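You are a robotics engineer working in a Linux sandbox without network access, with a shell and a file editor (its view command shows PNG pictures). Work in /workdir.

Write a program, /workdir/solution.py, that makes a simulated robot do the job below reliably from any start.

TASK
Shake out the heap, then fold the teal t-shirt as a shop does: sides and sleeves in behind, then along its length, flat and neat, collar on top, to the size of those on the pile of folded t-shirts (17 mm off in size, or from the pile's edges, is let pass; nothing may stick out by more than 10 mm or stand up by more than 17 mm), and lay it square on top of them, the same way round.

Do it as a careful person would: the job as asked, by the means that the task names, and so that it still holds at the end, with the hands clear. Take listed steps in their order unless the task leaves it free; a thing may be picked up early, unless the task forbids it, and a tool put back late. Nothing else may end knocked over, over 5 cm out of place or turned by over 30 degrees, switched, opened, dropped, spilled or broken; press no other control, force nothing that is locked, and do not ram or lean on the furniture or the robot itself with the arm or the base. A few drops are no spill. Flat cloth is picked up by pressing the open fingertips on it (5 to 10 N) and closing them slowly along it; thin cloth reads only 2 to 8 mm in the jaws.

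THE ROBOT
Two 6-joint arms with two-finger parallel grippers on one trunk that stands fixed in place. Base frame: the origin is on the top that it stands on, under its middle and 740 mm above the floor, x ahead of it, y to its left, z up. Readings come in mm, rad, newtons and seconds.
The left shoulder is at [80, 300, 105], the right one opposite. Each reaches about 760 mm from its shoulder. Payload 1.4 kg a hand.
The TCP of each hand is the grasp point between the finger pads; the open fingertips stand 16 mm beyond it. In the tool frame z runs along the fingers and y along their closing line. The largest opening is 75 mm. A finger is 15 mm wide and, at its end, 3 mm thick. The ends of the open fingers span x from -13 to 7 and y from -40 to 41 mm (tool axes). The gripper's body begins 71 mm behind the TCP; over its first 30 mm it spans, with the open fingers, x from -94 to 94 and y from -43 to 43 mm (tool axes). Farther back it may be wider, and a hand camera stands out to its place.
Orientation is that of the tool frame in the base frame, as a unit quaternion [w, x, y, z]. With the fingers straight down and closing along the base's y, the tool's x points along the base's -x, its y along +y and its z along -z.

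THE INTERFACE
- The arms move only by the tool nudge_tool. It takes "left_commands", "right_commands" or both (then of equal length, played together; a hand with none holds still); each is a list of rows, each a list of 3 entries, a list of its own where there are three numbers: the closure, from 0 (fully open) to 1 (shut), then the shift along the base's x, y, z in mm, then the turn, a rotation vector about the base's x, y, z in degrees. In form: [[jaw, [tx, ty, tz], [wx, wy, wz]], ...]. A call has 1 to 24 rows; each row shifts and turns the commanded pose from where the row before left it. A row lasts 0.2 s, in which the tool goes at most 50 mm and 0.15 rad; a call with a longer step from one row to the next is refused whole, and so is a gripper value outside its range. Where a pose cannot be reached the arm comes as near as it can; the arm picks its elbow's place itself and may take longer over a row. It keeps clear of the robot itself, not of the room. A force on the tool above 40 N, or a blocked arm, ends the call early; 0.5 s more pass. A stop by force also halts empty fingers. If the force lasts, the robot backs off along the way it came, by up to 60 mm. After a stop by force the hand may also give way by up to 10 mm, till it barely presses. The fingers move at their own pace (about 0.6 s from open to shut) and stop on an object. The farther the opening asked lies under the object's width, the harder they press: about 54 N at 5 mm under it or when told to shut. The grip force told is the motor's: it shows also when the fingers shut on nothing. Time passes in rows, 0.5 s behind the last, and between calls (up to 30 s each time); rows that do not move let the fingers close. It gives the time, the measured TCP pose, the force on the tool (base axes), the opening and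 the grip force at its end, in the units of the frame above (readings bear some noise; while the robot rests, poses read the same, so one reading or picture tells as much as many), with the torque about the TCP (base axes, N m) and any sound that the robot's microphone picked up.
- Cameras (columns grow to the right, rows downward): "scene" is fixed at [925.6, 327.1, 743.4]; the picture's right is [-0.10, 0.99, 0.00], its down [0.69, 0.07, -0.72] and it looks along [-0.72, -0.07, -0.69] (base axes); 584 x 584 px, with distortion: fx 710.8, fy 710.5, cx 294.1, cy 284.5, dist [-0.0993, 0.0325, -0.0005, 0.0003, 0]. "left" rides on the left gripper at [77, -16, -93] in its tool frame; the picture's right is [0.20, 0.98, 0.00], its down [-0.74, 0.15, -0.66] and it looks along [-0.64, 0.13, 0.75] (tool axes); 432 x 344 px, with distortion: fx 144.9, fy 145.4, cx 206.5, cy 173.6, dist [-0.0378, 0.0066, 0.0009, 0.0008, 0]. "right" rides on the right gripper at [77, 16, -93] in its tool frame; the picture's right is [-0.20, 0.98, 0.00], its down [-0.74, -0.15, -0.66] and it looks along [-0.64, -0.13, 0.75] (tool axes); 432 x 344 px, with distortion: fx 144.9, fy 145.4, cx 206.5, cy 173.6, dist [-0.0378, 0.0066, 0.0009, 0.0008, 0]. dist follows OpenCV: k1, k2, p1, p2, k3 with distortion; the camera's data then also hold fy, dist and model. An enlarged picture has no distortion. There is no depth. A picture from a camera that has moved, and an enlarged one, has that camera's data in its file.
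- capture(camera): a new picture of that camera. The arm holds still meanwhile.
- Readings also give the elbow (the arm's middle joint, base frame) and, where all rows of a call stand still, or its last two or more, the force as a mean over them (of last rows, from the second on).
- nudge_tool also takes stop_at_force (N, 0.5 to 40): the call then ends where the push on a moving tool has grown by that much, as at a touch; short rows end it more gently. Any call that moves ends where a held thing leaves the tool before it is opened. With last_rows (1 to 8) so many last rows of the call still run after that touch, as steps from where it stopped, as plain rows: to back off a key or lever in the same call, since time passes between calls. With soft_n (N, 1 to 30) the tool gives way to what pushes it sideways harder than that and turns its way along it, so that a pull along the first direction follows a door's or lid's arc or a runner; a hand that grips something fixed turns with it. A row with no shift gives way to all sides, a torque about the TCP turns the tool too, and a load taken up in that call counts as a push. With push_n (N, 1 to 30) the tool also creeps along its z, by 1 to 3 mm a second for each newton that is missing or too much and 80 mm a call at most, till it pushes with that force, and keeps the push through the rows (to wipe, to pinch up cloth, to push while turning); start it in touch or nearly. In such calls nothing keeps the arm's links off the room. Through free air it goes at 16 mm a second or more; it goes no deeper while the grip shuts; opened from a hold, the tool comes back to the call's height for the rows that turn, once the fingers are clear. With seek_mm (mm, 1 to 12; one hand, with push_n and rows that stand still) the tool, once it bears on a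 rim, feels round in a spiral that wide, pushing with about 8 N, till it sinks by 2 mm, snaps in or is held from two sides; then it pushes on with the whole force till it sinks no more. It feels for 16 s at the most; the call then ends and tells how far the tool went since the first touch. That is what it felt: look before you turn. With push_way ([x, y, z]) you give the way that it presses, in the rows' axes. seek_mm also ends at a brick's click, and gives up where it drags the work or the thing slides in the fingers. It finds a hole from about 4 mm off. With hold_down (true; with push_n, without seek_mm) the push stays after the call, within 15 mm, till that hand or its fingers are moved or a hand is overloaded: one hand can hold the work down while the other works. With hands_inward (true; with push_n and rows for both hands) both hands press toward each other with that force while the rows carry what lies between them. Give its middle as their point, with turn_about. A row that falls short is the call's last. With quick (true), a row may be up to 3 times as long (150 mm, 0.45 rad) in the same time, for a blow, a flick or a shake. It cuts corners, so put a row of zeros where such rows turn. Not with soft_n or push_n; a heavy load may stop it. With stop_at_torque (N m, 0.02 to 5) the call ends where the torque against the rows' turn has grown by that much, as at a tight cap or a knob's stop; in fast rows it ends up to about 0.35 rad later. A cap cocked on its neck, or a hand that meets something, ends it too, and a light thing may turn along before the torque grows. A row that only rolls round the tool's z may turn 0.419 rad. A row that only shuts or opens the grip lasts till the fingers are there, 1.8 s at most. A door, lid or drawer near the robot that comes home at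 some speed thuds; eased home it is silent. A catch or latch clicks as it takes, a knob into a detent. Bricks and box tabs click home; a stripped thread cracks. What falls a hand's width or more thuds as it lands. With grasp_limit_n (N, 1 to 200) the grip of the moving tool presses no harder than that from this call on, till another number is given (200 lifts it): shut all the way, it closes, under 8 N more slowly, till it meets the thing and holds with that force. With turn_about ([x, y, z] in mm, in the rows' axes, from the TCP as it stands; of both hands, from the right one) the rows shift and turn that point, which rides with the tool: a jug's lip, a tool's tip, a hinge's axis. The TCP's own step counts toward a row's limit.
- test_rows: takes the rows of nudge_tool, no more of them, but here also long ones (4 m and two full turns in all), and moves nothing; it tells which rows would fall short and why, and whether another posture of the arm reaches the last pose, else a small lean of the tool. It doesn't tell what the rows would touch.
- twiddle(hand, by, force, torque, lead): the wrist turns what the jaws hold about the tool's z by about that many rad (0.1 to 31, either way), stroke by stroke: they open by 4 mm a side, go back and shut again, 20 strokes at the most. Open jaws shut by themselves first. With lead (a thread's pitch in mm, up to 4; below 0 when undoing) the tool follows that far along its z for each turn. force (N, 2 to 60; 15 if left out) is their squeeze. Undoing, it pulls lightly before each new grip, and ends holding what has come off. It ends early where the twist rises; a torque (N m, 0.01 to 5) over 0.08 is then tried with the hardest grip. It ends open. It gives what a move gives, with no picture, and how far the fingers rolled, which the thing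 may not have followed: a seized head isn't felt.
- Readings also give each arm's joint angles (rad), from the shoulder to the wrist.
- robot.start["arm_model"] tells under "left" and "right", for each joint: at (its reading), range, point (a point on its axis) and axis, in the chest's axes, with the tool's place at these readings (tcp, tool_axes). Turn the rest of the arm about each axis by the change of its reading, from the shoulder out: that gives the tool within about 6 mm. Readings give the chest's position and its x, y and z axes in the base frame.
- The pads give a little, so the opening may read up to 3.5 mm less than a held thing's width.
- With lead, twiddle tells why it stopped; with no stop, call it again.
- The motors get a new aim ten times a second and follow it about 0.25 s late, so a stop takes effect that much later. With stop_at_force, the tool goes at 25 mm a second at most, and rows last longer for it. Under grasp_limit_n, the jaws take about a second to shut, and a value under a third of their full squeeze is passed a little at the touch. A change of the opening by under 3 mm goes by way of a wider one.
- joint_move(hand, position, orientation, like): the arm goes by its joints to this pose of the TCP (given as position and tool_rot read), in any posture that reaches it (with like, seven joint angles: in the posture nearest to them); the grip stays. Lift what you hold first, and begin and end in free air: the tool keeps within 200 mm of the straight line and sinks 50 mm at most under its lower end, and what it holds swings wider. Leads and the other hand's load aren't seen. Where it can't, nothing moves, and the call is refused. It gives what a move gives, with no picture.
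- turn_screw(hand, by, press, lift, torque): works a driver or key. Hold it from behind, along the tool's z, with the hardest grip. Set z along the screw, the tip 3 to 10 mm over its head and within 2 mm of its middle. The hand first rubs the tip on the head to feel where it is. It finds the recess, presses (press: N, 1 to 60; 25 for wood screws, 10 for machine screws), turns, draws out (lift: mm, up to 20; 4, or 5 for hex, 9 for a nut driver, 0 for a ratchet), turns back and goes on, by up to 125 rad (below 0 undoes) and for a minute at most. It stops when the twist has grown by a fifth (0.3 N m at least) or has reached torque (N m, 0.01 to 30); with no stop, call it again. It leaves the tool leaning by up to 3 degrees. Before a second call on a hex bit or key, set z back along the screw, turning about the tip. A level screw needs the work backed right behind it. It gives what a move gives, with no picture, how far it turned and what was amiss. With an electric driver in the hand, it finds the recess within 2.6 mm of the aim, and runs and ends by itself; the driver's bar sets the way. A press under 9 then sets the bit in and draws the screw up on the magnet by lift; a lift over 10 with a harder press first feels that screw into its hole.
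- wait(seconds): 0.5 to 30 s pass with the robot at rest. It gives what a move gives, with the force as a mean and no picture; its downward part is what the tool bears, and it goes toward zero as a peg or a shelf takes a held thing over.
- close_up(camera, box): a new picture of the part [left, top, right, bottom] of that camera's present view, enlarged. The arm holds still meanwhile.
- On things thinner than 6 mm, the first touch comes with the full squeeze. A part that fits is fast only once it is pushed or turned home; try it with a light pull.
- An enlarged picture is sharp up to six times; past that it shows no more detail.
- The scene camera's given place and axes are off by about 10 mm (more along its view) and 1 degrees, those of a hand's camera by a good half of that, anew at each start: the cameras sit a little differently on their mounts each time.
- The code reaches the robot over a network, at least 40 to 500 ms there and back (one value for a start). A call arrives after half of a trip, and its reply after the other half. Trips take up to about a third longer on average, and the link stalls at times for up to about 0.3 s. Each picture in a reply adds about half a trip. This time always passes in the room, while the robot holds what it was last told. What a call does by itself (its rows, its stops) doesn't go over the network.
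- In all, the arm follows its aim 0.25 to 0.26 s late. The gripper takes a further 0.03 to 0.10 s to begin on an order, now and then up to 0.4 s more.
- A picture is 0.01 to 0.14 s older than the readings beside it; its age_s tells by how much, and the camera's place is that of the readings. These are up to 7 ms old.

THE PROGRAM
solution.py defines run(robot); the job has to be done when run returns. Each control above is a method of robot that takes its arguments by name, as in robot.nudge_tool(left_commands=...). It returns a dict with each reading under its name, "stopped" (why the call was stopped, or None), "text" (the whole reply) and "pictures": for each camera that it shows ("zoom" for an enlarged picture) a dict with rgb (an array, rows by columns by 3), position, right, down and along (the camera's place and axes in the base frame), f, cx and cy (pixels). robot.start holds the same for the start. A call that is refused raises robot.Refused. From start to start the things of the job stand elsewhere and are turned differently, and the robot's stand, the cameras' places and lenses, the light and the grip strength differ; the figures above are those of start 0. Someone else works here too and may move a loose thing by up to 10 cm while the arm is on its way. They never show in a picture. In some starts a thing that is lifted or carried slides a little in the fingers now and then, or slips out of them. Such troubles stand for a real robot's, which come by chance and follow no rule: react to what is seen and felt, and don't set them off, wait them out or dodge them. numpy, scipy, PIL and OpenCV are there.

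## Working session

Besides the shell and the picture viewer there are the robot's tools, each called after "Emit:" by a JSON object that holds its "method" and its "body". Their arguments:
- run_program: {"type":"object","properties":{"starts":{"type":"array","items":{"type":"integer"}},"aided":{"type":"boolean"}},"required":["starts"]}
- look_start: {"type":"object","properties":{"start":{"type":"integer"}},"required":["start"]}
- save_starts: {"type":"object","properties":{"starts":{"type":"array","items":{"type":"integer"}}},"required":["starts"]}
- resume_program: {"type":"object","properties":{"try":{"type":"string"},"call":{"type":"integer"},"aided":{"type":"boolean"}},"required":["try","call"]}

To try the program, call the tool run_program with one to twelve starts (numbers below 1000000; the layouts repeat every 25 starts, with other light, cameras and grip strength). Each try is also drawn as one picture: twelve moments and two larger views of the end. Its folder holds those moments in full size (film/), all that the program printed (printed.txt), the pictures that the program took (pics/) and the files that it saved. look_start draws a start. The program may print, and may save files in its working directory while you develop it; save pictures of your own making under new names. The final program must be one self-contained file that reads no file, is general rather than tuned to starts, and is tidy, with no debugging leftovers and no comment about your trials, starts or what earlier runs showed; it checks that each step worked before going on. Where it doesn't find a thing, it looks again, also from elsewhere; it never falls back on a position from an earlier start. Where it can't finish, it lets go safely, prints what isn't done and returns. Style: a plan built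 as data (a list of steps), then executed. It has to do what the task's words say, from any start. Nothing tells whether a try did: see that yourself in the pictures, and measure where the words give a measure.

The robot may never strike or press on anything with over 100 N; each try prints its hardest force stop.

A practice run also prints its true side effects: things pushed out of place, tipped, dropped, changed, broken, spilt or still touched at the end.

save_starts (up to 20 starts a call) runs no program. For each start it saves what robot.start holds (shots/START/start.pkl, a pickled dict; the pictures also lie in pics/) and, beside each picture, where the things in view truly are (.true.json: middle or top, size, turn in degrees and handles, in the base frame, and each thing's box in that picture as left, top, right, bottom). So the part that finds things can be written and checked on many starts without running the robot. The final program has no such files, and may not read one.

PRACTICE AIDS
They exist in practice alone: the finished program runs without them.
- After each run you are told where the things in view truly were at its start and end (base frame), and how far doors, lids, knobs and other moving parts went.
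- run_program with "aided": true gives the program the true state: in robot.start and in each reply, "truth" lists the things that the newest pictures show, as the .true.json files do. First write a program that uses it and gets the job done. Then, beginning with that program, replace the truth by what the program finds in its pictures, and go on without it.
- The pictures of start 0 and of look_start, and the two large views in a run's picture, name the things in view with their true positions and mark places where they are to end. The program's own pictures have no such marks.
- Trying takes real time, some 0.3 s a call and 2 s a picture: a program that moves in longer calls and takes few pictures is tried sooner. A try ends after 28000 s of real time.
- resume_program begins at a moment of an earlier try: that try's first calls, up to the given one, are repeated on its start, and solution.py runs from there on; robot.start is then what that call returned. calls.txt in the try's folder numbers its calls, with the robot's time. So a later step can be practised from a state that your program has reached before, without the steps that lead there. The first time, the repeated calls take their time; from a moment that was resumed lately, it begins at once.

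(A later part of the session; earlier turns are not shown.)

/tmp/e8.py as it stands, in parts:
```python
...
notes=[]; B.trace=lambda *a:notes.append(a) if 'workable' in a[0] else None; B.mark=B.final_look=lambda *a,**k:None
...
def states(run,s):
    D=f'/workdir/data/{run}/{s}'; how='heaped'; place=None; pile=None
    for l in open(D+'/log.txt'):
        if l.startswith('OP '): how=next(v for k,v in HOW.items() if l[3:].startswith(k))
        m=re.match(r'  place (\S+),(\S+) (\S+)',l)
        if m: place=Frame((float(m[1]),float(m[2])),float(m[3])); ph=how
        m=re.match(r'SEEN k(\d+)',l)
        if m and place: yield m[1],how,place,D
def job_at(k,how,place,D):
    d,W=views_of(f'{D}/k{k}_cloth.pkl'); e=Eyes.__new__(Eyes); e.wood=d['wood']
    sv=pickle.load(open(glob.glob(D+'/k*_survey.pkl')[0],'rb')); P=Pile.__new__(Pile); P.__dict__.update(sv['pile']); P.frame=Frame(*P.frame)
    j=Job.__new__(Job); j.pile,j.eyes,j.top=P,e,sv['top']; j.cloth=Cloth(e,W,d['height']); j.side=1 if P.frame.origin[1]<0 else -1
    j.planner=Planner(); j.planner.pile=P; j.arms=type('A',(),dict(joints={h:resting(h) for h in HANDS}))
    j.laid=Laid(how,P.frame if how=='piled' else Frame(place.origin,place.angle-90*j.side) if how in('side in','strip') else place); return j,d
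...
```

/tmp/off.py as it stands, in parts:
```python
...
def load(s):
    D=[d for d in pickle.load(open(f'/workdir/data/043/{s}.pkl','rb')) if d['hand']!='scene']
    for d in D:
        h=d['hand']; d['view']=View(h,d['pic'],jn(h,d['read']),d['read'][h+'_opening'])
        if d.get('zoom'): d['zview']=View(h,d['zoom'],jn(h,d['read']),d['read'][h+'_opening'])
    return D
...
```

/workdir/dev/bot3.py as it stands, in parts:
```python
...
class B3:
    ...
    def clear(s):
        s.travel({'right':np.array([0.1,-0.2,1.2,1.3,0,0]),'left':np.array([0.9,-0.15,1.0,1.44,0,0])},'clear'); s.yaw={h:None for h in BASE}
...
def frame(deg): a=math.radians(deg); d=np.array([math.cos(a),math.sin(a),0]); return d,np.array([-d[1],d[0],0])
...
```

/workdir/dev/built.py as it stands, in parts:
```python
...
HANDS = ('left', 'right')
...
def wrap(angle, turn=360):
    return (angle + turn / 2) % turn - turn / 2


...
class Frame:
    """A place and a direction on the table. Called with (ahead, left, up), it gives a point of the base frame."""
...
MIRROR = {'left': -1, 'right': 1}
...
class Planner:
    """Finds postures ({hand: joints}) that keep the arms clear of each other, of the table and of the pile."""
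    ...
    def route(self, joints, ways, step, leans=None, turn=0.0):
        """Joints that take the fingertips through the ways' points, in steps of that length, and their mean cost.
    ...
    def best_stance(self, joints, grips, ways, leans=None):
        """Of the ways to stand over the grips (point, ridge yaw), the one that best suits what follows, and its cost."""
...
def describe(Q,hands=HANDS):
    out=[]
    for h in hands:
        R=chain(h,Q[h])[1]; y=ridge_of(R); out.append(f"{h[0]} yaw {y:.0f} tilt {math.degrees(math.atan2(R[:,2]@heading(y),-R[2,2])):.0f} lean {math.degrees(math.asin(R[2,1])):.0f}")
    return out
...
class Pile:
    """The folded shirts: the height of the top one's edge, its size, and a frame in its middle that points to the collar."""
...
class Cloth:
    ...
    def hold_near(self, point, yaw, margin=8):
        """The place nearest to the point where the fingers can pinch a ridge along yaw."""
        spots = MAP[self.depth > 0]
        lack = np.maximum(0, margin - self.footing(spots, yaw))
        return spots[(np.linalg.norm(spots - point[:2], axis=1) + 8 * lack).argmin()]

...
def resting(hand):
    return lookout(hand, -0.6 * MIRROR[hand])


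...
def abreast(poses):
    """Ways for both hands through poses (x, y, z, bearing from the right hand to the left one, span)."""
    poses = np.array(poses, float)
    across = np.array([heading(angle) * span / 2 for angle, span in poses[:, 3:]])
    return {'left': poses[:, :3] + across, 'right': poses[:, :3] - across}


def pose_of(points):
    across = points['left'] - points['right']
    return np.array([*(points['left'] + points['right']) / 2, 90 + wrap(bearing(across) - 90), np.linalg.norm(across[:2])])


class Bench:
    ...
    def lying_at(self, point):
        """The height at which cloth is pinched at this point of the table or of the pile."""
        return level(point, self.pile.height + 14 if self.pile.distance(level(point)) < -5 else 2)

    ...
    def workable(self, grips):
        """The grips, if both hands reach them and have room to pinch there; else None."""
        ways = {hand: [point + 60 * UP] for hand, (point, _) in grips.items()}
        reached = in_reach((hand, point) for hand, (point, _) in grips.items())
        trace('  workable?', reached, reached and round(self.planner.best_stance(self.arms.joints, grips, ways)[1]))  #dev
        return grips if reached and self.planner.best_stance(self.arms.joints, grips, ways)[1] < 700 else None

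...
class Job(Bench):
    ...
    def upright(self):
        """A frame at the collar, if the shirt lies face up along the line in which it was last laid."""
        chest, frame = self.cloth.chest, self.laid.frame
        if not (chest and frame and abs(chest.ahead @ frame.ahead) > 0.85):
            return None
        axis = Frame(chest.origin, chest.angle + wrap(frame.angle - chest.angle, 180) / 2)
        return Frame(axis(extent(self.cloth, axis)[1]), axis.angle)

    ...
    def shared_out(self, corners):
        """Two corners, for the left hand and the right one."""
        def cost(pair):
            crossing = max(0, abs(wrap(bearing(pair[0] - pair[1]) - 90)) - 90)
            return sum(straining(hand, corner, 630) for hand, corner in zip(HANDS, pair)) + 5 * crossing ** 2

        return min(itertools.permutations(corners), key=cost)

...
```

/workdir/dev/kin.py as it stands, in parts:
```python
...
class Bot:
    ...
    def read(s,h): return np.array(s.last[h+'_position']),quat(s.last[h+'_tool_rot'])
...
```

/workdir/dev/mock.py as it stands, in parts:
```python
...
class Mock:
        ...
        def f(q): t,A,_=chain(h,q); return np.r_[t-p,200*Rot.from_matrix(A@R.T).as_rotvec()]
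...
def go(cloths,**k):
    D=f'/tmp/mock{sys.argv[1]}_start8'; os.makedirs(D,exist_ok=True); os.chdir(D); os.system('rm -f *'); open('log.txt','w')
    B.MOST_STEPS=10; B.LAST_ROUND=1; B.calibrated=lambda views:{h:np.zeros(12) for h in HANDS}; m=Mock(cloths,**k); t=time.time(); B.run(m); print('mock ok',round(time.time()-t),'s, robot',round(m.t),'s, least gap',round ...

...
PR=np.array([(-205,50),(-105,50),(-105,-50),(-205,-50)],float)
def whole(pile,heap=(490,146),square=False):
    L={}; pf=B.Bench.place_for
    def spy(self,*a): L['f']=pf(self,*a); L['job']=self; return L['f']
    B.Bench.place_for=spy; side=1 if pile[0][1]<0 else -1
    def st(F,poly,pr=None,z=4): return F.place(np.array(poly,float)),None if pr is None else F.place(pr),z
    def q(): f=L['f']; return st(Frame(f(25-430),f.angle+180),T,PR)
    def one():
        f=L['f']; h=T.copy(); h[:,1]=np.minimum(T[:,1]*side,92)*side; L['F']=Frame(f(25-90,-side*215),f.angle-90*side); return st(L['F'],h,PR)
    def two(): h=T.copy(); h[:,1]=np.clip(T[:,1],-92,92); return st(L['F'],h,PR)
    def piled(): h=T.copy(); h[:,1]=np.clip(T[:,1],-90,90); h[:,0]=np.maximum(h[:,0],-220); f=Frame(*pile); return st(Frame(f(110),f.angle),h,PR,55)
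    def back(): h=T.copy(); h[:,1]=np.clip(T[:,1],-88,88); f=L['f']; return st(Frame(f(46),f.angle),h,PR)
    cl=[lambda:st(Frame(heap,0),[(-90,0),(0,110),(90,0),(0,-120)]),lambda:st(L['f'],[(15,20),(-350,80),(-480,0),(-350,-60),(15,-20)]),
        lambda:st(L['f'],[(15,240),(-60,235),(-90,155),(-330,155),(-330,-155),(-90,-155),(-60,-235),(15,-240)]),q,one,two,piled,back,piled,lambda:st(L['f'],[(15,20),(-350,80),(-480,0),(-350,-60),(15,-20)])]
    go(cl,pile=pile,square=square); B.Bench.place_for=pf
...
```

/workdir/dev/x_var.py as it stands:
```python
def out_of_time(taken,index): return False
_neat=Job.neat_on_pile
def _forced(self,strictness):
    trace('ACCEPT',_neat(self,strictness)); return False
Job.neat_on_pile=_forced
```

```bash
cd /workdir/dev; cp -r src src_059pre; python - <<'E'
import re
s=open('mock.py').read()
s=s.replace("    def back(): h=T.copy(); h[:,1]=np.clip(T[:,1],-88,88); f=L['f']; return st(Frame(f(46),f.angle),h,PR)",
"    def back(): h=T.copy(); h[:,1]=np.where(T[:,0]<-400,T[:,1]*.6,T[:,1]*.85); f=L['f']; return st(Frame(f(30),f.angle),h,PR)")
s=s.replace("q,one,two,piled,back,piled,lambda","q,one,two,piled,back,q,q,one,two,piled,lambda").replace("B.MOST_STEPS=10","B.MOST_STEPS=12")
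open('mock.py','w').write(s)
E
python build.py x_var.py; cat > /tmp/e9.py <<'E'
import sys; sys.path.insert(0,'/tmp')
from e8 import *
for k,how,place,D in states('058','28'):
    if how!='piled': continue
    j,d=job_at(k,how,place,D); sh=j.upright(); yaw=sh.angle+90
    pts=[j.lying_at(j.cloth.hold_near(sh(-30,l),yaw,2)) for l in (60,-60)]
    print(k,sh.origin,sh.angle,pts,j.shared_out(pts))
    for p in (pts,pts[::-1]):
        notes.clear(); j.workable({h:(x,yaw) for h,x in zip(HANDS,p)}); print(notes)
E
(time python mock.py e > /tmp/me.txt 2>&1 &) ; python /tmp/e9.py; cat src/b_arms.py
```

```text
018 [ 150.35191388 -132.28283328    0.        ] 139.37864548211797 [array([ 136. , -198. ,   45.5]), array([ 214. , -110. ,   45.5])] (array([ 214. , -110. ,   45.5]), array([ 136. , -198. ,   45.5]))
[('  workable?', True, 3876)]
[('  workable?', True, 48150)]
# ------------------------------------------------------------------ moving the arms

STIFFNESS = np.array([80, 80, 80, 10, 10, 10.0])                 # N m per rad
FRICTION = np.array([0.006, 0.015, 0.017, 0.021, 0.010, 0.016])  # rad by which a joint trails its command
SAG = np.array([0, -0.002, 0.005, 0, 0, 0])
SHUT, NARROW, HALF_OPEN, WIDE_OPEN = 1.0, 0.6, 0.5, 0.0          # the narrower the jaws begin, the fewer layers they pinch
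EMPTY = 0.7                                                      # mm that shut fingers read with no cloth in them


def lookout(hand, yaw):
    """High, folded posture in which the hand's camera looks down on the table."""
    return np.array([yaw, -0.24, 1.12, 1.44, -0.2 * MIRROR[hand], 1.95 * MIRROR[hand]])


def pressing(hand, q, force):
    """What the soft joints must be told beyond q for the fingertips to press straight down with that force."""
    heights = fingertips(hand, np.vstack([q, q + 1e-5 * np.eye(6)]))[:, 2]
    return -force * (heights[1:] - heights[0]) / 1e-2 / STIFFNESS


class Arms:
    """Both arms, driven by their joints through the rows of nudge_tool."""

    def __init__(self, robot):
        self.robot, self.reply, self.planner = robot, robot.start, Planner()
        self.offset = {hand: np.zeros(6) for hand in HANDS}      # true joints less read joints
        self.joints = {hand: self.measured(hand) for hand in HANDS}
        self.command = dict(self.joints)
        self.trend = {hand: np.zeros(6) for hand in HANDS}       # the way in which each joint last moved
        self.jaw = dict.fromkeys(HANDS, WIDE_OPEN)

    def measured(self, hand):
        a, sign = self.reply[hand + '_joint angles'], MIRROR[hand]
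        return np.array([sign * a[0], a[1], a[3], a[4], sign * (a[5] - math.pi / 2), sign * a[6]]) + self.offset[hand]

    def tip(self, hand):
        return fingertips(hand, self.joints[hand])

    def opening(self, hand):
        return self.reply[hand + '_opening']

    def holds(self, hand):
        return self.jaw[hand] == SHUT and self.opening(hand) > EMPTY

    def anchor(self):
        """Make the commanded poses known, since rows only tell changes."""
        for hand in HANDS:
            q, sign = np.clip(self.command[hand], LOW + 0.03, HIGH - 0.03), MIRROR[hand]
            tcp, axes, _ = chain(hand, q)
            like = [sign * q[0], q[1], 0.0, q[2], q[3], sign * q[4] + math.pi / 2, sign * q[5]]
            try:
                self.reply = self.robot.joint_move(
                    hand=hand, position=tcp.tolist(), like=[float(angle) for angle in like],
                    orientation=np.roll(Rotation.from_matrix(axes).as_quat(), 1).tolist())
                self.command[hand] = q
            except self.robot.Refused:
                continue

    def play(self, stages, jaw=None, force=0.0, quick=False):
        """Go through the stages ({hand: joints}). Jaw and downward force are one value, or one for each stage."""
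        hands, rows = list(stages[0]), []
        was = {hand: self.measured(hand) for hand in hands}
        last = {hand: self.command[hand] for hand in hands}
        for stage, closure, push in zip(stages, np.broadcast_to(jaw, len(stages)), np.broadcast_to(force, len(stages))):
            aim = {}
            for hand, q in stage.items():
                if q is not self.joints[hand]:
                    self.trend[hand] = np.clip(self.trend[hand] + (q - was[hand]) / 0.006, -1, 1)
                self.joints[hand] = was[hand] = q
                self.jaw[hand] = self.jaw[hand] if closure is None else float(closure)
                aim[hand] = np.clip(q - self.offset[hand] + FRICTION * self.trend[hand] - SAG + pressing(hand, q, push),
                                    LOW + 0.01, HIGH - 0.01)
            rows += self.split(last, aim, 3 if quick else 1)
            last = aim
        for first in range(0, len(rows), 24):
            self.send(rows[first:first + 24], quick)

    def split(self, last, aim, pace):
        """Rows ({hand: (joints, row)}) from one command to the next, none too long."""
        for count in itertools.count(1):
            steps, longest = {}, 0.0
            for hand in aim:
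                q = np.linspace(last[hand], aim[hand], count + 1)
                tcp, axes, _ = chain(hand, q)
                shifts = np.diff(tcp, axis=0)
                turns = Rotation.from_matrix(axes[1:] @ np.swapaxes(axes[:-1], 1, 2)).as_rotvec()
                longest = max(longest, np.linalg.norm(shifts, axis=1).max() / 49, np.linalg.norm(turns, axis=1).max() / 0.147,
                              np.abs(q[1] - q[0]).max() / 0.16)
                steps[hand] = [(at, [self.jaw[hand], shift.tolist(), np.degrees(turn).tolist()])
                               for at, shift, turn in zip(q[1:], shifts, turns)]
            if longest <= pace:
                return [{hand: steps[hand][i] for hand in aim} for i in range(count)]

    def send(self, rows, quick):
        commands = {hand + '_commands': [row[hand][1] for row in rows] for hand in rows[0]}
        try:
            self.reply = self.robot.nudge_tool(**commands, quick=quick)
        except self.robot.Refused as refusal:
            self.joints = {hand: self.measured(hand) for hand in HANDS}
            raise Trouble(f'a move was refused: {refusal}') from None
        self.command.update({hand: rows[-1][hand][0] for hand in rows[0]})
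        trace_move(self, rows)  #dev
        if self.reply['stopped'] or any(words in self.reply['text'] for words in ('out of reach', 'commanded pose is now')):
            for hand in rows[0]:
                self.joints[hand] = self.measured(hand)
                self.command[hand] = self.joints[hand] - self.offset[hand]
            raise Trouble(self.reply['stopped'] or 'an arm fell short')

    def grip(self, hands, jaw):
        self.play([{hand: self.joints[hand] for hand in hands}], jaw)

    def carry(self, ways, step=20, leans=None, turn=0.0, quick=False):
        """Take the fingertips through the ways' points, `step` mm to a row."""
        self.play(self.planner.route(self.joints, ways, step, leans, turn)[0], quick=quick)

    def shake(self, away, times):
        """Flick the hands to another posture and back."""
        still = {hand: self.joints[hand] for hand in away}
        self.play([away, away, still, still] * times, quick=True)

    def travel(self, goals, jaw=None):
        """Take empty hands to other postures: directly or folded up, at once or in turn, whichever is clear."""
        def folded(q):
            return np.array([q[0], -0.2, 1.25, 1.35, 0.0, q[5]])

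        options, count = {}, 15
        for hand in HANDS:
            start, end = self.joints[hand], goals.get(hand)
            vias = [[], [folded(end)], [folded(start)], [folded(start), folded(end)]] if hand in goals else [[]]
            options[hand] = []
            for via in vias:
                corners = np.array([start, *via, goals.get(hand, start)])
                marks = np.r_[0, np.cumsum(np.abs(np.diff(corners, axis=0)).max(1) + 1e-6)]
                path = np.stack([np.interp(np.linspace(0, marks[-1], count), marks, column) for column in corners.T], 1)
                balls = chain(hand, path)[2]
                clear = (balls[..., 2] - RADII).min(1)
                risk = max(0, min(clear[0], clear[-1], 130) - 5 - clear.min()) + max(0, 20 - own_gaps(hand, balls).min())
                options[hand].append((path, balls, marks[-1], 0.2 * risk))
        along, wait, done = np.arange(count), np.zeros(count, int), np.full(count, count - 1)
        timings = [(along, along), (np.r_[along, done], np.r_[wait, along]), (np.r_[wait, along], np.r_[along, done])]
        ranked = []
        for left, right, (i, j) in itertools.product(options['left'], options['right'], timings):
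            room = gaps(left[1][i], right[1][j]).min(1)
            length = max(left[2], right[2]) if len(i) == count else left[2] + right[2]
            ranked.append((length + left[3] + right[3] + 0.2 * max(0, min(40, room[0], room[-1]) - room.min()),
                           {'left': left[0][i], 'right': right[0][j]}))
        paths = min(ranked, key=lambda option: option[0])[1]
        self.play([{hand: paths[hand][i] for hand in goals} for i in range(1, len(paths['left']))], jaw)

    def press(self, points, force):
        """From just above, set the fingertips on the points and press, without pushing sideways."""
        joints, stages = self.joints, []
        for height in (20, 12, 6, 1, -2):
            joints = self.planner.shifted(joints, {hand: point + UP * (height + 7 * abs(chain(hand, joints[hand])[1][2, 0]))
                                                   for hand, point in points.items()})
            stages.append({hand: joints[hand] for hand in points})
        self.play(stages + stages[-1:] * 2, force=np.array([0, 0, 0, 0, 0.2, 0.6, 1]) * force)

    def shut(self, drifts, force, rows):
        """Close the pressing fingers slowly along the cloth, while each hand moves by its drift."""
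        hands = list(drifts)
        stages = [{hand: self.joints[hand] for hand in hands}] * rows
        if np.any(list(drifts.values())):
            end = self.planner.shifted(self.joints, {hand: self.tip(hand) + drifts[hand] for hand in hands})
            stages = [{hand: self.joints[hand] + share * (end[hand] - self.joints[hand]) for hand in hands}
                      for share in np.linspace(0, 1, rows + 1)[1:]]
        self.play(stages, np.linspace(self.jaw[hands[0]], SHUT, rows + 1)[1:], force * np.linspace(1.05, 0.8, rows))
        self.play(stages[-1:], SHUT, force * 0.8)

    def release(self, hands, wipes=None, jaw=HALF_OPEN):
        """Open, stroke the pinched ridge flat by the wipes, if any, and rise."""
        self.grip(hands, jaw)
        start = {hand: (self.tip(hand), chain(hand, self.joints[hand])[1]) for hand in hands}
        strokes = [(share, 0) for share in (0.25, 0.5, 0.75, 1)] if wipes else []
        joints, stages = self.joints, []
        for share, rise in strokes + [(1, 20), (1, 45), (1, 80)]:
            goals = {hand: (tip + UP * rise + (share * wipes[hand] if wipes else 0), axes, 8 * np.eye(3))
                     for hand, (tip, axes) in start.items()}
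            joints = self.planner.settle(joints, goals, 2)[0]
            stages.append({hand: joints[hand] for hand in hands})
        self.play(stages)
```

```bash
cd /workdir/dev; time python mock.py s > /tmp/ms.txt 2>&1; cat /tmp/me.txt /tmp/ms.txt; grep -E "^OP|stance|GAP|workable|TROUBLE|place|GIVING" /tmp/mocke_start8/log.txt | cut -c1-200; echo; grep -E "^OP|stance|GAP|workable|TROUBLE|place|GIVING" /tmp/mocks_start8/log.txt | cut -c1-200
```

```text
string the heap out
shake it out by two corners
lay it flat from its hem
fold the first side in behind
fold the second side in behind
fold it along its length onto the pile
  off in size by 27 mm, off the pile's edges by 20 mm, sticks out by 11 mm, stands up by 4 mm
undo its folds by its shoulders
pull its hem open
fold the first side in behind
fold the first side in behind
fold the second side in behind
undo its folds by its shoulders
Not done: the teal shirt is not neatly folded on the pile.
mock ok 105 s, robot 524 s, least gap 24
string the heap out
shake it out by two corners
lay it flat from its hem
fold the first side in behind
fold the second side in behind
fold it along its length onto the pile
  off in size by 10 mm, off the pile's edges by 6 mm, sticks out by 2 mm, stands up by 2 mm
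undo its folds by its shoulders
pull its hem open
fold the first side in behind
lay it flat from its hem
string the heap out
string the heap out
Not done: the teal shirt is not neatly folded on the pile.
mock ok 120 s, robot 537 s, least gap 22
OP string the heap out min 0
  place 420,450 80 cost 3
  stance 152 ['l yaw -32 tilt 30 lean -0']
OP shake it out by two corners min 0
  place 210,280 160 cost 107
  stance 37 ['l yaw -100 tilt -15 lean -0', 'r yaw 80 tilt 21 lean 0']
OP lay it flat from its hem min 0
  place 590,40 -30 cost 292
  stance 230 ['l yaw -21 tilt 30 lean -0', 'r yaw 159 tilt -15 lean 0']
OP fold the first side in behind min 0
  place 310,-10 230 cost 1139
  stance 60 ['l yaw -30 tilt 18 lean -0', 'r yaw 148 tilt -19 lean -0']
OP fold the second side in behind min 1
  stance 14 ['l yaw -40 tilt 10 lean -0', 'r yaw 141 tilt -23 lean 0']
OP fold it along its length onto the pile min 1
  stance 235 ['l yaw 56 tilt -37 lean 0', 'r yaw 52 tilt 24 lean -0']
  workable? True 270
OP undo its folds by its shoulders min 1
  place 220,240 140 cost 234
  stance 492 ['l yaw 62 tilt -35 lean -0', 'r yaw 101 tilt 23 lean 0']
  workable? True 504
OP pull its hem open min 1
  place 560,40 -30 cost 259
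  stance 569 ['l yaw 25 tilt 28 lean 0', 'r yaw 71 tilt 36 lean 0']
OP fold the first side in behind min 1
  place 320,-20 228 cost 749
  stance 88 ['l yaw -30 tilt 5 lean 0', 'r yaw 150 tilt -16 lean 0']
OP fold the first side in behind min 1
  place 320,-20 228 cost 742
  stance 119 ['l yaw 48 tilt -3 lean -0', 'r yaw 48 tilt 6 lean 0']
OP fold the second side in behind min 1
  stance 9 ['l yaw -41 tilt 18 lean -0', 'r yaw 139 tilt -18 lean -0']
  workable? True 3
OP undo its folds by its shoulders min 2
  place 220,240 140 cost 233
  stance 90 ['l yaw -132 tilt 17 lean 0', 'r yaw 51 tilt 41 lean 0']

OP string the heap out min 0
  place 550,340 70 cost 37
  stance 124 ['l yaw -80 tilt 30 lean -0']
OP shake it out by two corners min 0
  place 210,-200 200 cost 112
  stance 55 ['l yaw -111 tilt 2 lean -0', 'r yaw 68 tilt 5 lean -0']
OP lay it flat from its hem min 0
  place 570,50 30 cost 231
  stance 184 ['l yaw 20 tilt 5 lean -0', 'r yaw 20 tilt 8 lean -0']
OP fold the first side in behind min 1
  place 330,-220 -141 cost 180
  stance 198 ['r yaw 30 tilt 5 lean -0', 'l yaw -139 tilt -10 lean 0']
OP fold the second side in behind min 1
  stance 3 ['r yaw -51 tilt 30 lean -0', 'l yaw -51 tilt 5 lean -0']
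OP fold it along its length onto the pile min 1
  stance 405 ['l yaw -115 tilt 43 lean -0', 'r yaw 41 tilt 43 lean -0']
  workable? True 8
OP undo its folds by its shoulders min 1
  place 500,-180 -24 cost 873
  stance 94 ['l yaw -84 tilt 17 lean -0', 'r yaw 96 tilt 40 lean -0']
  workable? True 76
OP pull its hem open min 1
  place 560,40 30 cost 233
  stance 182 ['l yaw -112 tilt 22 lean -0', 'r yaw 59 tilt 15 lean -0']
OP fold the first side in behind min 2
  place 330,-220 -141 cost 178
  stance 191 ['r yaw 30 tilt 5 lean 0', 'l yaw -140 tilt -9 lean 0']
OP lay it flat from its hem min 2
  place 570,50 30 cost 231
  stance 194 ['l yaw 39 tilt 5 lean 0', 'r yaw 39 tilt -15 lean 0']
OP string the heap out min 2
  place 460,-360 290 cost 5
  stance 130 ['r yaw 56 tilt 30 lean 0']
OP string the heap out min 2
  place 550,350 70 cost 37
  stance 148 ['l yaw -10 tilt 21 lean -0']
real	2m1.003s
user	2m2.777s
sys	0m1.608s
```

```bash
cd /workdir/dev; cat src/a_model.py; grep -n "def describe" -A10 hooks.py; grep -E "^OP|stance|   \[|RESULT" /workdir/data/058/49/log.txt | cut -c1-200; grep -E "^OP fold it|stance|   \[" /tmp/mocks_start8/log.txt | cut -c1-200
```

```text
import collections
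import contextlib
import itertools
import math
import time

import cv2
import numpy as np
from scipy.ndimage import map_coordinates
from scipy.spatial.transform import Rotation

HANDS = ('left', 'right')
UP = np.array([0.0, 0.0, 1.0])


class Trouble(Exception):
    """A step went wrong. The hands let go, and the plan goes on from what the cameras show."""


MISHAPS = (Trouble, ValueError, IndexError, cv2.error)      # the last three: a picture showed nothing to measure


def heading(angle):
    """Level unit vector at an angle in degrees."""
    return np.array([math.cos(math.radians(angle)), math.sin(math.radians(angle)), 0.0])


def bearing(v):
    return math.degrees(math.atan2(v[1], v[0]))


def wrap(angle, turn=360):
    return (angle + turn / 2) % turn - turn / 2


def level(point, z=0.0):
    return np.array([point[0], point[1], z], float)


def distance(first, second):
    """Between two points, seen from above."""
    return math.dist(first[:2], second[:2])


def turned(axis, angle):
    return Rotation.from_rotvec(axis * angle, degrees=True).as_matrix()


class Frame:
    """A place and a direction on the table. Called with (ahead, left, up), it gives a point of the base frame."""

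    def __init__(self, origin, angle):
        self.origin, self.angle = level(origin), angle
        self.ahead, self.left = heading(angle), heading(angle + 90)

    def __call__(self, ahead, left=0.0, up=0.0):
        return self.origin + self.ahead * ahead + self.left * left + UP * up

    def place(self, points):
        return self.origin[:2] + np.asarray(points) @ np.array([self.ahead[:2], self.left[:2]])

    def local(self, points):
        return (np.asarray(points)[..., :2] - self.origin[:2]) @ np.array([self.ahead[:2], self.left[:2]]).T


# ------------------------------------------------------------------ the arms' geometry (mm, rad)

BASE = {'left': np.array([60.0, 300.0, 105.0]), 'right': np.array([60.0, -300.0, 105.0])}
MIRROR = {'left': -1, 'right': 1}
UPPER_ARM, ELBOW_OFFSET, FOREARM, WRIST = 264.0, 60.0, 245.0, 74.0
TCP = np.array([44.5, 0.0, 166.0])      # from the wrist's hub, in tool axes
TIP = np.array([-1.0, 0.0, 16.0])       # middle between the fingertips, from the TCP
LOW = np.array([-2.58, -0.75, 0.45, -1.536, -1.535, -2.059])
HIGH = np.array([2.58, 2.059, 3.054, 1.536, 1.535, 2.059])
MARGIN = np.array([0.12, 0.12, 0.12, 0.12, 0.33, 0.12])     # kept from the limits; two wrist axes line up at the fifth's
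HAND_BALLS = np.array(                  # x, y, z from the TCP and radius: body, camera and open fingers
    [[-45, 0, -150, 36], [-45, 0, -110, 36], [-72, 0, -84, 30], [-15, 0, -80, 28], [-25, 0, -42, 22], [0, 0, -5, 20],
     [15, 6, -112, 14], [48, 11, -108, 14], [80, 16, -103, 22]]
    + [[x, side * y, z, radius] for side in (-1, 1)
       for x, y, z, radius in ([-68, 52, -76, 28], [-15, 54, -76, 28], [-25, 48, -42, 22], [-6, 40, -8, 15])], float)
RADII = np.r_[55, 52, 52, 58, 78, 30, 30, 30, 30, 40, 50, 42, 44, HAND_BALLS[:, 3]]
ABOVE_FINGERS = np.r_[[True] * 13, HAND_BALLS[:, 2] < -60]
BASE_RADIUS, POST_RADIUS = 62, 35       # of an arm's base and of the post at the origin
FOOT = np.array([42.0, 102.0, 45.0])    # how far the plate under an arm's base counts as reaching
ROOM = 30                               # kept between the robot's parts


def attitude(yaw, tilt=0.0):
    """Tool axes for pinching up a ridge that runs along yaw, with the fingers tilted toward it."""
    return Rotation.from_euler('ZY', [yaw, -tilt], degrees=True).as_matrix() @ np.diag([-1.0, 1.0, -1.0])


def ridge_of(axes):
    return bearing(np.cross(axes[:, 1], UP))


def chain(hand, q):
    """TCP, tool axes and the centres of the balls that cover the arm, for joints of any leading shape."""
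    a, b, c, d, e, f = np.moveaxis(np.asarray(q, float)[..., None], -2, 0)
    out = np.concatenate([np.cos(a), np.sin(a), 0 * a], -1)
    side = np.concatenate([-np.sin(a), np.cos(a), 0 * a], -1)

    def way(angle):
        return out * np.sin(angle) + UP * np.cos(angle)

    def between(start, end, shares):
        return start[..., None, :] + (end - start)[..., None, :] * shares[:, None]

    shoulder = BASE[hand] + 20 * out
    elbow = shoulder + UPPER_ARM * way(b)
    bend = elbow + ELBOW_OFFSET * way(b + c - math.pi / 2)
    wrist = bend + FOREARM * way(b + c)
    x, z = way(b + c + d + math.pi / 2), way(b + c + d)
    hub = wrist + WRIST * z
    motors = np.stack([wrist + 12 * z, hub, hub - 62 * x], -2)
    y, z = side * np.cos(e) + z * np.sin(e), z * np.cos(e) - side * np.sin(e)
    x, y = x * np.cos(f) + y * np.sin(f), y * np.cos(f) - x * np.sin(f)
    axes = np.stack([x, y, z], -1)
    tcp = hub + axes @ TCP
    balls = [between(shoulder, elbow, np.arange(2, 6) / 5), between(bend, wrist, np.r_[0.08, 0.4:1:5j]), motors,
             tcp[..., None, :] + (HAND_BALLS[:, :3] * [1, MIRROR[hand], 1]) @ np.swapaxes(axes, -1, -2)]
    return tcp, axes, np.concatenate(balls, -2)


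def fingertips(hand, q):
    tcp, axes, _ = chain(hand, q)
    return tcp + axes @ TIP


def gaps(first, second):
    """For each ball of one arm, the room to the other arm."""
    distance = np.linalg.norm(first[..., :, None, :] - second[..., None, :, :], axis=-1)
    return (distance - RADII[:, None] - RADII).min(-1)


def outside_box(beyond):
    """How far points lie outside a box, from how far they lie beyond its faces along each of its axes."""
    return np.linalg.norm(np.maximum(beyond, 0), axis=-1) + np.minimum(beyond.max(-1), 0)


def own_gaps(hand, balls):
    """For each ball of the hand, the room to its own upper arm, base and foot, and to the post."""
    hand_balls = balls[..., 10:, :]
    upper_arm = (np.linalg.norm(hand_balls[..., None, :] - balls[..., None, :4, :], axis=-1) - RADII[:4]).min(-1)
    from_base = hand_balls - BASE[hand]
    base = np.hypot(np.linalg.norm(from_base[..., :2], axis=-1), np.maximum(0, from_base[..., 2])) - BASE_RADIUS
    foot = outside_box(np.abs(hand_balls - level(BASE[hand])) - FOOT)
    post = np.linalg.norm(hand_balls[..., :2], axis=-1) - POST_RADIUS
    return np.minimum.reduce([upper_arm, base, foot, post]) - RADII[10:]


def firmness(yaw, lean, tilt, swing):
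    """Weights on turns about a ridge along yaw, about the closing line and about the vertical."""
    return np.array([lean * heading(yaw), tilt * heading(yaw + 90), swing * UP])


class Planner:
    """Finds postures ({hand: joints}) that keep the arms clear of each other, of the table and of the pile."""

    def __init__(self):
        self.pile = None

    def settle(self, joints, goals, inertia):
        """Joints that best meet the goals, from the given ones on, and the cost that is left.

        A goal is (fingertip point, tool axes, firmness). Hands without a goal stay and are kept clear of."""
        moved = [hand for hand in HANDS if hand in goals]
        before = np.concatenate([joints[hand] for hand in moved])
        parked = {hand: chain(hand, joints[hand])[2] for hand in joints if hand not in goals}
        low, high = np.tile(LOW + MARGIN, len(moved)), np.tile(HIGH - MARGIN, len(moved))

        def misfit(x):
            parts, balls = [inertia * (x - before), 400 * (x - np.clip(x, low, high))], dict(parked)
            for i, hand in enumerate(moved):
                point, wanted, weights = goals[hand]
                tcp, axes, balls[hand] = chain(hand, x[:, 6 * i:6 * i + 6])
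                turn = Rotation.from_matrix(axes @ wanted.T).as_rotvec()
                body, radii = balls[hand][:, ABOVE_FINGERS], RADII[ABOVE_FINGERS]
                parts += [2 * (tcp + axes @ TIP - point), turn @ weights.T,
                          x[:, 6 * i + 4, None] * np.interp(point[2], (220, 360), (0, 25)),   # high up, a straight wrist
                          np.maximum(0, ROOM - own_gaps(hand, balls[hand])),
                          0.5 * np.maximum(0, min(point[2], 45) + 15 + radii - body[..., 2])]
                if self.pile:
                    parts.append(np.maximum(0, 22 + radii - self.pile.distance(body)))
            if len(balls) == 2:
                parts.append(np.maximum(0, ROOM - gaps(balls['left'], balls['right'])))
            return np.concatenate(parts, 1)

        x, unit = before.copy(), np.eye(len(before))
        for _ in range(40):
            errors = misfit(np.vstack([x, x + 1e-5 * unit]))
            slope = (errors[1:] - errors[0]).T / 1e-5
            steps = [-np.linalg.solve(slope.T @ slope + damping * unit, slope.T @ errors[0])
                     for damping in (1, 30, 1e3, 3e4, 1e6)]
            trials = x + np.array([step * 0.4 / max(np.abs(step).max(), 0.4) for step in steps] + [0 * x])
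            costs = (misfit(trials) ** 2).sum(1)
            x = trials[costs.argmin()]
            if costs[-1] - costs.min() < 0.002 + 0.001 * costs.min():
                break
        return dict(joints, **{hand: x[6 * i:6 * i + 6] for i, hand in enumerate(moved)}), costs.min()

    def stance(self, joints, grips):
        """Joints with level fingertips over each grip (point, ridge yaw, tilt), and their cost."""
        joints, goals = dict(joints), {}
        for hand, (point, yaw, tilt) in grips.items():
            toward = point - BASE[hand]
            far = np.clip((np.hypot(*toward[:2]) - 200) / 450, 0, 1)
            roll = math.radians(np.clip(wrap(bearing(toward) - yaw), -105, 105))
            joints[hand] = np.array([math.radians(bearing(toward)), 1.2 * far, 2.2 - 1.5 * far, 0.9 - 0.4 * far, 0, roll])
            goals[hand] = (point, attitude(yaw, tilt), firmness(yaw, 200, 8, 30))
        joints = self.settle(joints, {hand: (point + 30 * UP, *rest) for hand, (point, *rest) in goals.items()}, 0.1)[0]
        joints, cost = self.settle(joints, goals, 0.1)
        return self.shifted(joints, {hand: goals[hand][0] for hand in goals}), cost

    def shifted(self, joints, points):
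        """The same attitudes with the fingertips at other points, the closing lines level."""
        goals = {}
        for hand, point in points.items():
            axes = chain(hand, joints[hand])[1]
            yaw = ridge_of(axes)
            tilt = math.degrees(math.atan2(axes[:, 2] @ heading(yaw), -axes[2, 2]))
            goals[hand] = (point, attitude(yaw, tilt), firmness(yaw, 200, 30, 60))
        return self.settle(joints, goals, 1)[0]

    def route(self, joints, ways, step, leans=None, turn=0.0):
        """Joints that take the fingertips through the ways' points, in steps of that length, and their mean cost.

        Two hands turn with the line between them, one hand by `turn` degrees. At each point the fingers lean
        by `leans` degrees to the left of that line (from the right hand to the left one), if they can."""
        hands = list(ways)
        points = {hand: np.array([fingertips(hand, joints[hand]), *ways[hand]]) for hand in hands}
        start = {hand: chain(hand, joints[hand])[1] for hand in hands}
        legs = np.max([np.linalg.norm(np.diff(points[hand], axis=0), axis=1) for hand in hands], 0)
        marks = np.r_[0, np.cumsum(legs + 1e-6)]
        stops = np.linspace(0, marks[-1], math.ceil(marks[-1] / step) + 1)
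        track = {hand: np.stack([np.interp(stops, marks, column) for column in points[hand].T], 1) for hand in hands}
        if len(hands) == 2:
            across = track['left'] - track['right']
            line = np.degrees(np.unwrap(np.arctan2(across[:, 1], across[:, 0])))
        else:
            line = ridge_of(start[hands[0]]) + turn * stops / stops[-1]
        lean = {}
        for hand in hands:
            fingers = start[hand][:, 2]
            now = math.degrees(math.atan2(fingers @ heading(line[0] + 90), -fingers[2]))
            lean[hand] = np.interp(stops, marks, np.r_[now, leans or np.zeros(len(legs))]) - now
        stages, total = [], 0.0
        for i in range(1, len(stops)):
            goals = {hand: (track[hand][i],
                            turned(heading(line[i]), lean[hand][i]) @ turned(UP, line[i] - line[0]) @ start[hand],
                            firmness(line[i], 8, 20, 20)) for hand in hands}
            joints, cost = self.settle(joints, goals, 4)
            stages.append({hand: joints[hand] for hand in hands})
            total += cost
        return stages, total / len(stages)

    def best_stance(self, joints, grips, ways, leans=None):
        """Of the ways to stand over the grips (point, ridge yaw), the one that best suits what follows, and its cost."""
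        options = {}
        for hand, (point, yaw) in grips.items():
            tried = [(self.stance({}, {hand: (point, yaw + flip, tilt)})[1], yaw + flip, tilt)
                     for flip in (0, 180) for tilt in (-15, 5, 30)]
            options[hand] = [(point, yaw, tilt) for cost, yaw, tilt in tried if cost < min(tried)[0] + 90]
        found = []
        for choice in itertools.product(*options.values()):
            posture, cost = self.stance(joints, dict(zip(grips, choice)))
            if all(max(np.abs(posture[hand] - other[hand]).max() for hand in grips) > 0.15 for other, _ in found):
                found.append((posture, cost + self.route(posture, ways, 90, leans)[1]))
        return min(found, key=lambda option: option[1])
15:def describe(Q,hands=HANDS):
16-    out=[]
17-    for h in hands:
18-        R=chain(h,Q[h])[1]; y=ridge_of(R); out.append(f"{h[0]} yaw {y:.0f} tilt {math.degrees(math.atan2(R[:,2]@heading(y),-R[2,2])):.0f} lean {math.degrees(math.asin(R[2,1])):.0f}")
19-    return out
20-def keep(name,**things):
21-    _N[0]+=1; _pickle.dump(things,open(f'k{_N[0]:03d}_{name}.pkl','wb'))
22-def truth_of(robot,camera='scene'):
23-    r=robot.capture(camera=camera); return next((t for t in r.get('truth') or [] if 'teal' in t['name']),None)
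24-def scene_zoom(robot,points):
25-    import sys; sys.path.insert(0,'/workdir/dev'); from geo import project
OP string the heap out min 1
  stance 140 ['l yaw -75 tilt 30 lean -0']
OP shake it out by two corners min 7
  stance 73 ['l yaw -103 tilt 12 lean 0', 'r yaw 77 tilt 18 lean -0']
OP lay it flat from its hem min 13
  stance 204 ['l yaw 35 tilt 41 lean 0', 'r yaw 31 tilt 5 lean -0']
OP fold the first side in behind min 18
  stance 189 ['r yaw 28 tilt 5 lean 0', 'l yaw -144 tilt -17 lean -0']
OP fold the second side in behind min 22
  stance 3 ['r yaw -47 tilt 30 lean -0', 'l yaw -47 tilt 5 lean 0']
OP fold it along its length onto the pile min 26
  stance 134 ['l yaw -122 tilt 41 lean -0', 'r yaw 50 tilt 38 lean -0']
     [[[380,-112,106],[352,-166,88],[410,-110,183],[348,-179,158]],[366,-205,88],[[308,-154,97],[346,-246,89],[445,-160,84],[403,-53,114]]] 0.1 304.0
    ['l yaw -77 tilt 26 lean -23', 'r yaw 93 tilt 50 lean -21']
RESULT none 3,0,3,8 0.9260327803195453 False
     [[[280,273,57],[318,190,45],[239,257,59],[284,164,60]],[349,177,43],[[119,268,62],[144,116,66],[362,123,46],[343,274,49]]] 0.28 81.0
OP take it off again by its shoulders min 39
  stance 62 ['l yaw 91 tilt -19 lean 0', 'r yaw 91 tilt 33 lean -0']
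OP string the heap out min 47
  stance 96 ['r yaw 20 tilt 30 lean -0']
  stance 124 ['l yaw -80 tilt 30 lean -0']
  stance 55 ['l yaw -111 tilt 2 lean -0', 'r yaw 68 tilt 5 lean -0']
  stance 184 ['l yaw 20 tilt 5 lean -0', 'r yaw 20 tilt 8 lean -0']
  stance 198 ['r yaw 30 tilt 5 lean -0', 'l yaw -139 tilt -10 lean 0']
  stance 3 ['r yaw -51 tilt 30 lean -0', 'l yaw -51 tilt 5 lean -0']
OP fold it along its length onto the pile min 1
  stance 405 ['l yaw -115 tilt 43 lean -0', 'r yaw 41 tilt 43 lean -0']
    ['l yaw -63 tilt 17 lean -34', 'r yaw 95 tilt 52 lean -4']
  stance 94 ['l yaw -84 tilt 17 lean -0', 'r yaw 96 tilt 40 lean -0']
  stance 182 ['l yaw -112 tilt 22 lean -0', 'r yaw 59 tilt 15 lean -0']
  stance 191 ['r yaw 30 tilt 5 lean 0', 'l yaw -140 tilt -9 lean 0']
  stance 194 ['l yaw 39 tilt 5 lean 0', 'r yaw 39 tilt -15 lean 0']
  stance 130 ['r yaw 56 tilt 30 lean 0']
  stance 148 ['l yaw -10 tilt 21 lean -0']
```

```bash
cd /workdir/dev; cat > /tmp/e10.py <<'E'
import sys,glob,pickle; sys.path.insert(0,'/workdir/dev')
import built as B
from built import *
B.trace=lambda *a:None
sv=pickle.load(open(glob.glob('/workdir/data/058/49/k*_survey.pkl')[0],'rb')); P=Pile.__new__(Pile); P.__dict__.update(sv['pile']); P.frame=Frame(*P.frame)
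print(P.frame.origin,P.frame.angle,P.length,P.width,P.height)
pl=Planner(); pl.pile=P; pile=P
for ang in map(float,sys.argv[1:]):
  for mid in ((370,-150),):
    shirt=Frame(Frame(mid,ang)(222),ang); way=-1; top=pile.height+20
    fold=Frame(shirt(-pile.length-6),shirt.angle-2); bed=Frame(pile.frame(-pile.length/2),pile.frame.angle+1.2)
    grips={hand:(fold(0,way*MIRROR[hand]*40,3),fold.angle+90) for hand in HANDS}
    first=pose_of({hand:grips[hand][0] for hand in HANDS})+[0,0,0,0,4]
    line=first[3]+wrap(bed.angle-fold.angle)
    lay=[[*bed(a,0,top+up),line,first[4]] for a,up in ((246,222),(236,200),(77,50),(33,18))]
    lift=[first+[0,0,60,0,0],*np.linspace(first+[0,0,top+222,0,0],lay[0],3)]; leans=[0,25*way,40*way]
    q,c=pl.best_stance({h:resting(h) for h in HANDS},grips,abreast(lift+lay[1:]),[0]*4+leans)
    st,c1=pl.route(q,abreast(lift),20); e,c2=pl.route(dict(q,**st[-1]),abreast(lay[1:]),13,leans)
    print(ang,mid,'want',round(ang+88),round(c),describe(q),round(c1),describe(st[-1]),round(c2),describe(e[-1]),flush=True)
E
(timeout 60 python /tmp/e10.py -60 -45 -30 -20 > /tmp/o1.txt 2>&1 &); timeout 60 python /tmp/e10.py -10 0 10 25; sleep 1; cat /tmp/o1.txt; grep -E "place" /workdir/data/058/49/log.txt
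```

```text
[245.06892448 190.51784747   0.        ] 6.457240999258395 204.439909896338 168.2195165442443 52.5
-10.0 (370, -150) want 78 121 ['l yaw -102 tilt 37 lean 0', 'r yaw -103 tilt -32 lean -0'] 48 ['l yaw -80 tilt 32 lean 26', 'r yaw -72 tilt -38 lean 44'] 26 ['l yaw -80 tilt 23 lean -6', 'r yaw -51 tilt -22 lean 58']
0.0 (370, -150) want 88 120 ['l yaw -92 tilt 37 lean 0', 'r yaw -93 tilt -32 lean -0'] 45 ['l yaw -78 tilt 33 lean 26', 'r yaw -71 tilt -37 lean 42'] 24 ['l yaw -80 tilt 23 lean -7', 'r yaw -51 tilt -21 lean 58']
10.0 (370, -150) want 98 121 ['l yaw -82 tilt 37 lean 0', 'r yaw -83 tilt -32 lean -0'] 45 ['l yaw -79 tilt 34 lean 26', 'r yaw -69 tilt -36 lean 37'] 22 ['l yaw -80 tilt 24 lean -7', 'r yaw -51 tilt -22 lean 58']
25.0 (370, -150) want 113 131 ['l yaw -67 tilt 37 lean 0', 'r yaw -68 tilt -32 lean -0'] 50 ['l yaw -79 tilt 34 lean 26', 'r yaw -69 tilt -36 lean 38'] 22 ['l yaw -80 tilt 24 lean -7', 'r yaw -51 tilt -22 lean 58']
[245.06892448 190.51784747   0.        ] 6.457240999258395 204.439909896338 168.2195165442443 52.5
-60.0 (370, -150) want 28 1307 ['l yaw -26 tilt 23 lean -1', 'r yaw 41 tilt 55 lean -0'] 57 ['l yaw 32 tilt 32 lean -17', 'r yaw 102 tilt 64 lean -51'] 11 ['l yaw 29 tilt -1 lean 3', 'r yaw 101 tilt 62 lean -42']
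-45.0 (370, -150) want 43 209 ['l yaw 61 tilt -32 lean 0', 'r yaw 43 tilt 35 lean -0'] 48 ['l yaw 121 tilt -31 lean -16', 'r yaw 92 tilt 50 lean -38'] 76 ['l yaw 75 tilt -10 lean 7', 'r yaw 103 tilt 65 lean -49']
-30.0 (370, -150) want 58 138 ['l yaw 59 tilt -32 lean 0', 'r yaw 58 tilt 37 lean -0'] 44 ['l yaw 102 tilt -27 lean -26', 'r yaw 91 tilt 52 lean -35'] 48 ['l yaw 54 tilt -18 lean 5', 'r yaw 93 tilt 56 lean -14']
-20.0 (370, -150) want 68 117 ['l yaw 69 tilt -33 lean 0', 'r yaw -112 tilt -33 lean -0'] 58 ['l yaw 103 tilt -26 lean -25', 'r yaw -71 tilt -35 lean 44'] 58 ['l yaw 58 tilt -11 lean 6', 'r yaw -50 tilt -16 lean 60']
  place 540,340 70 cost 31
  place 220,-210 205 cost 104
  place 560,40 30 cost 224
  place 350,-210 -138 cost 149
  place 480,-190 -30 cost 553
  place 500,-350 300 cost 7
```

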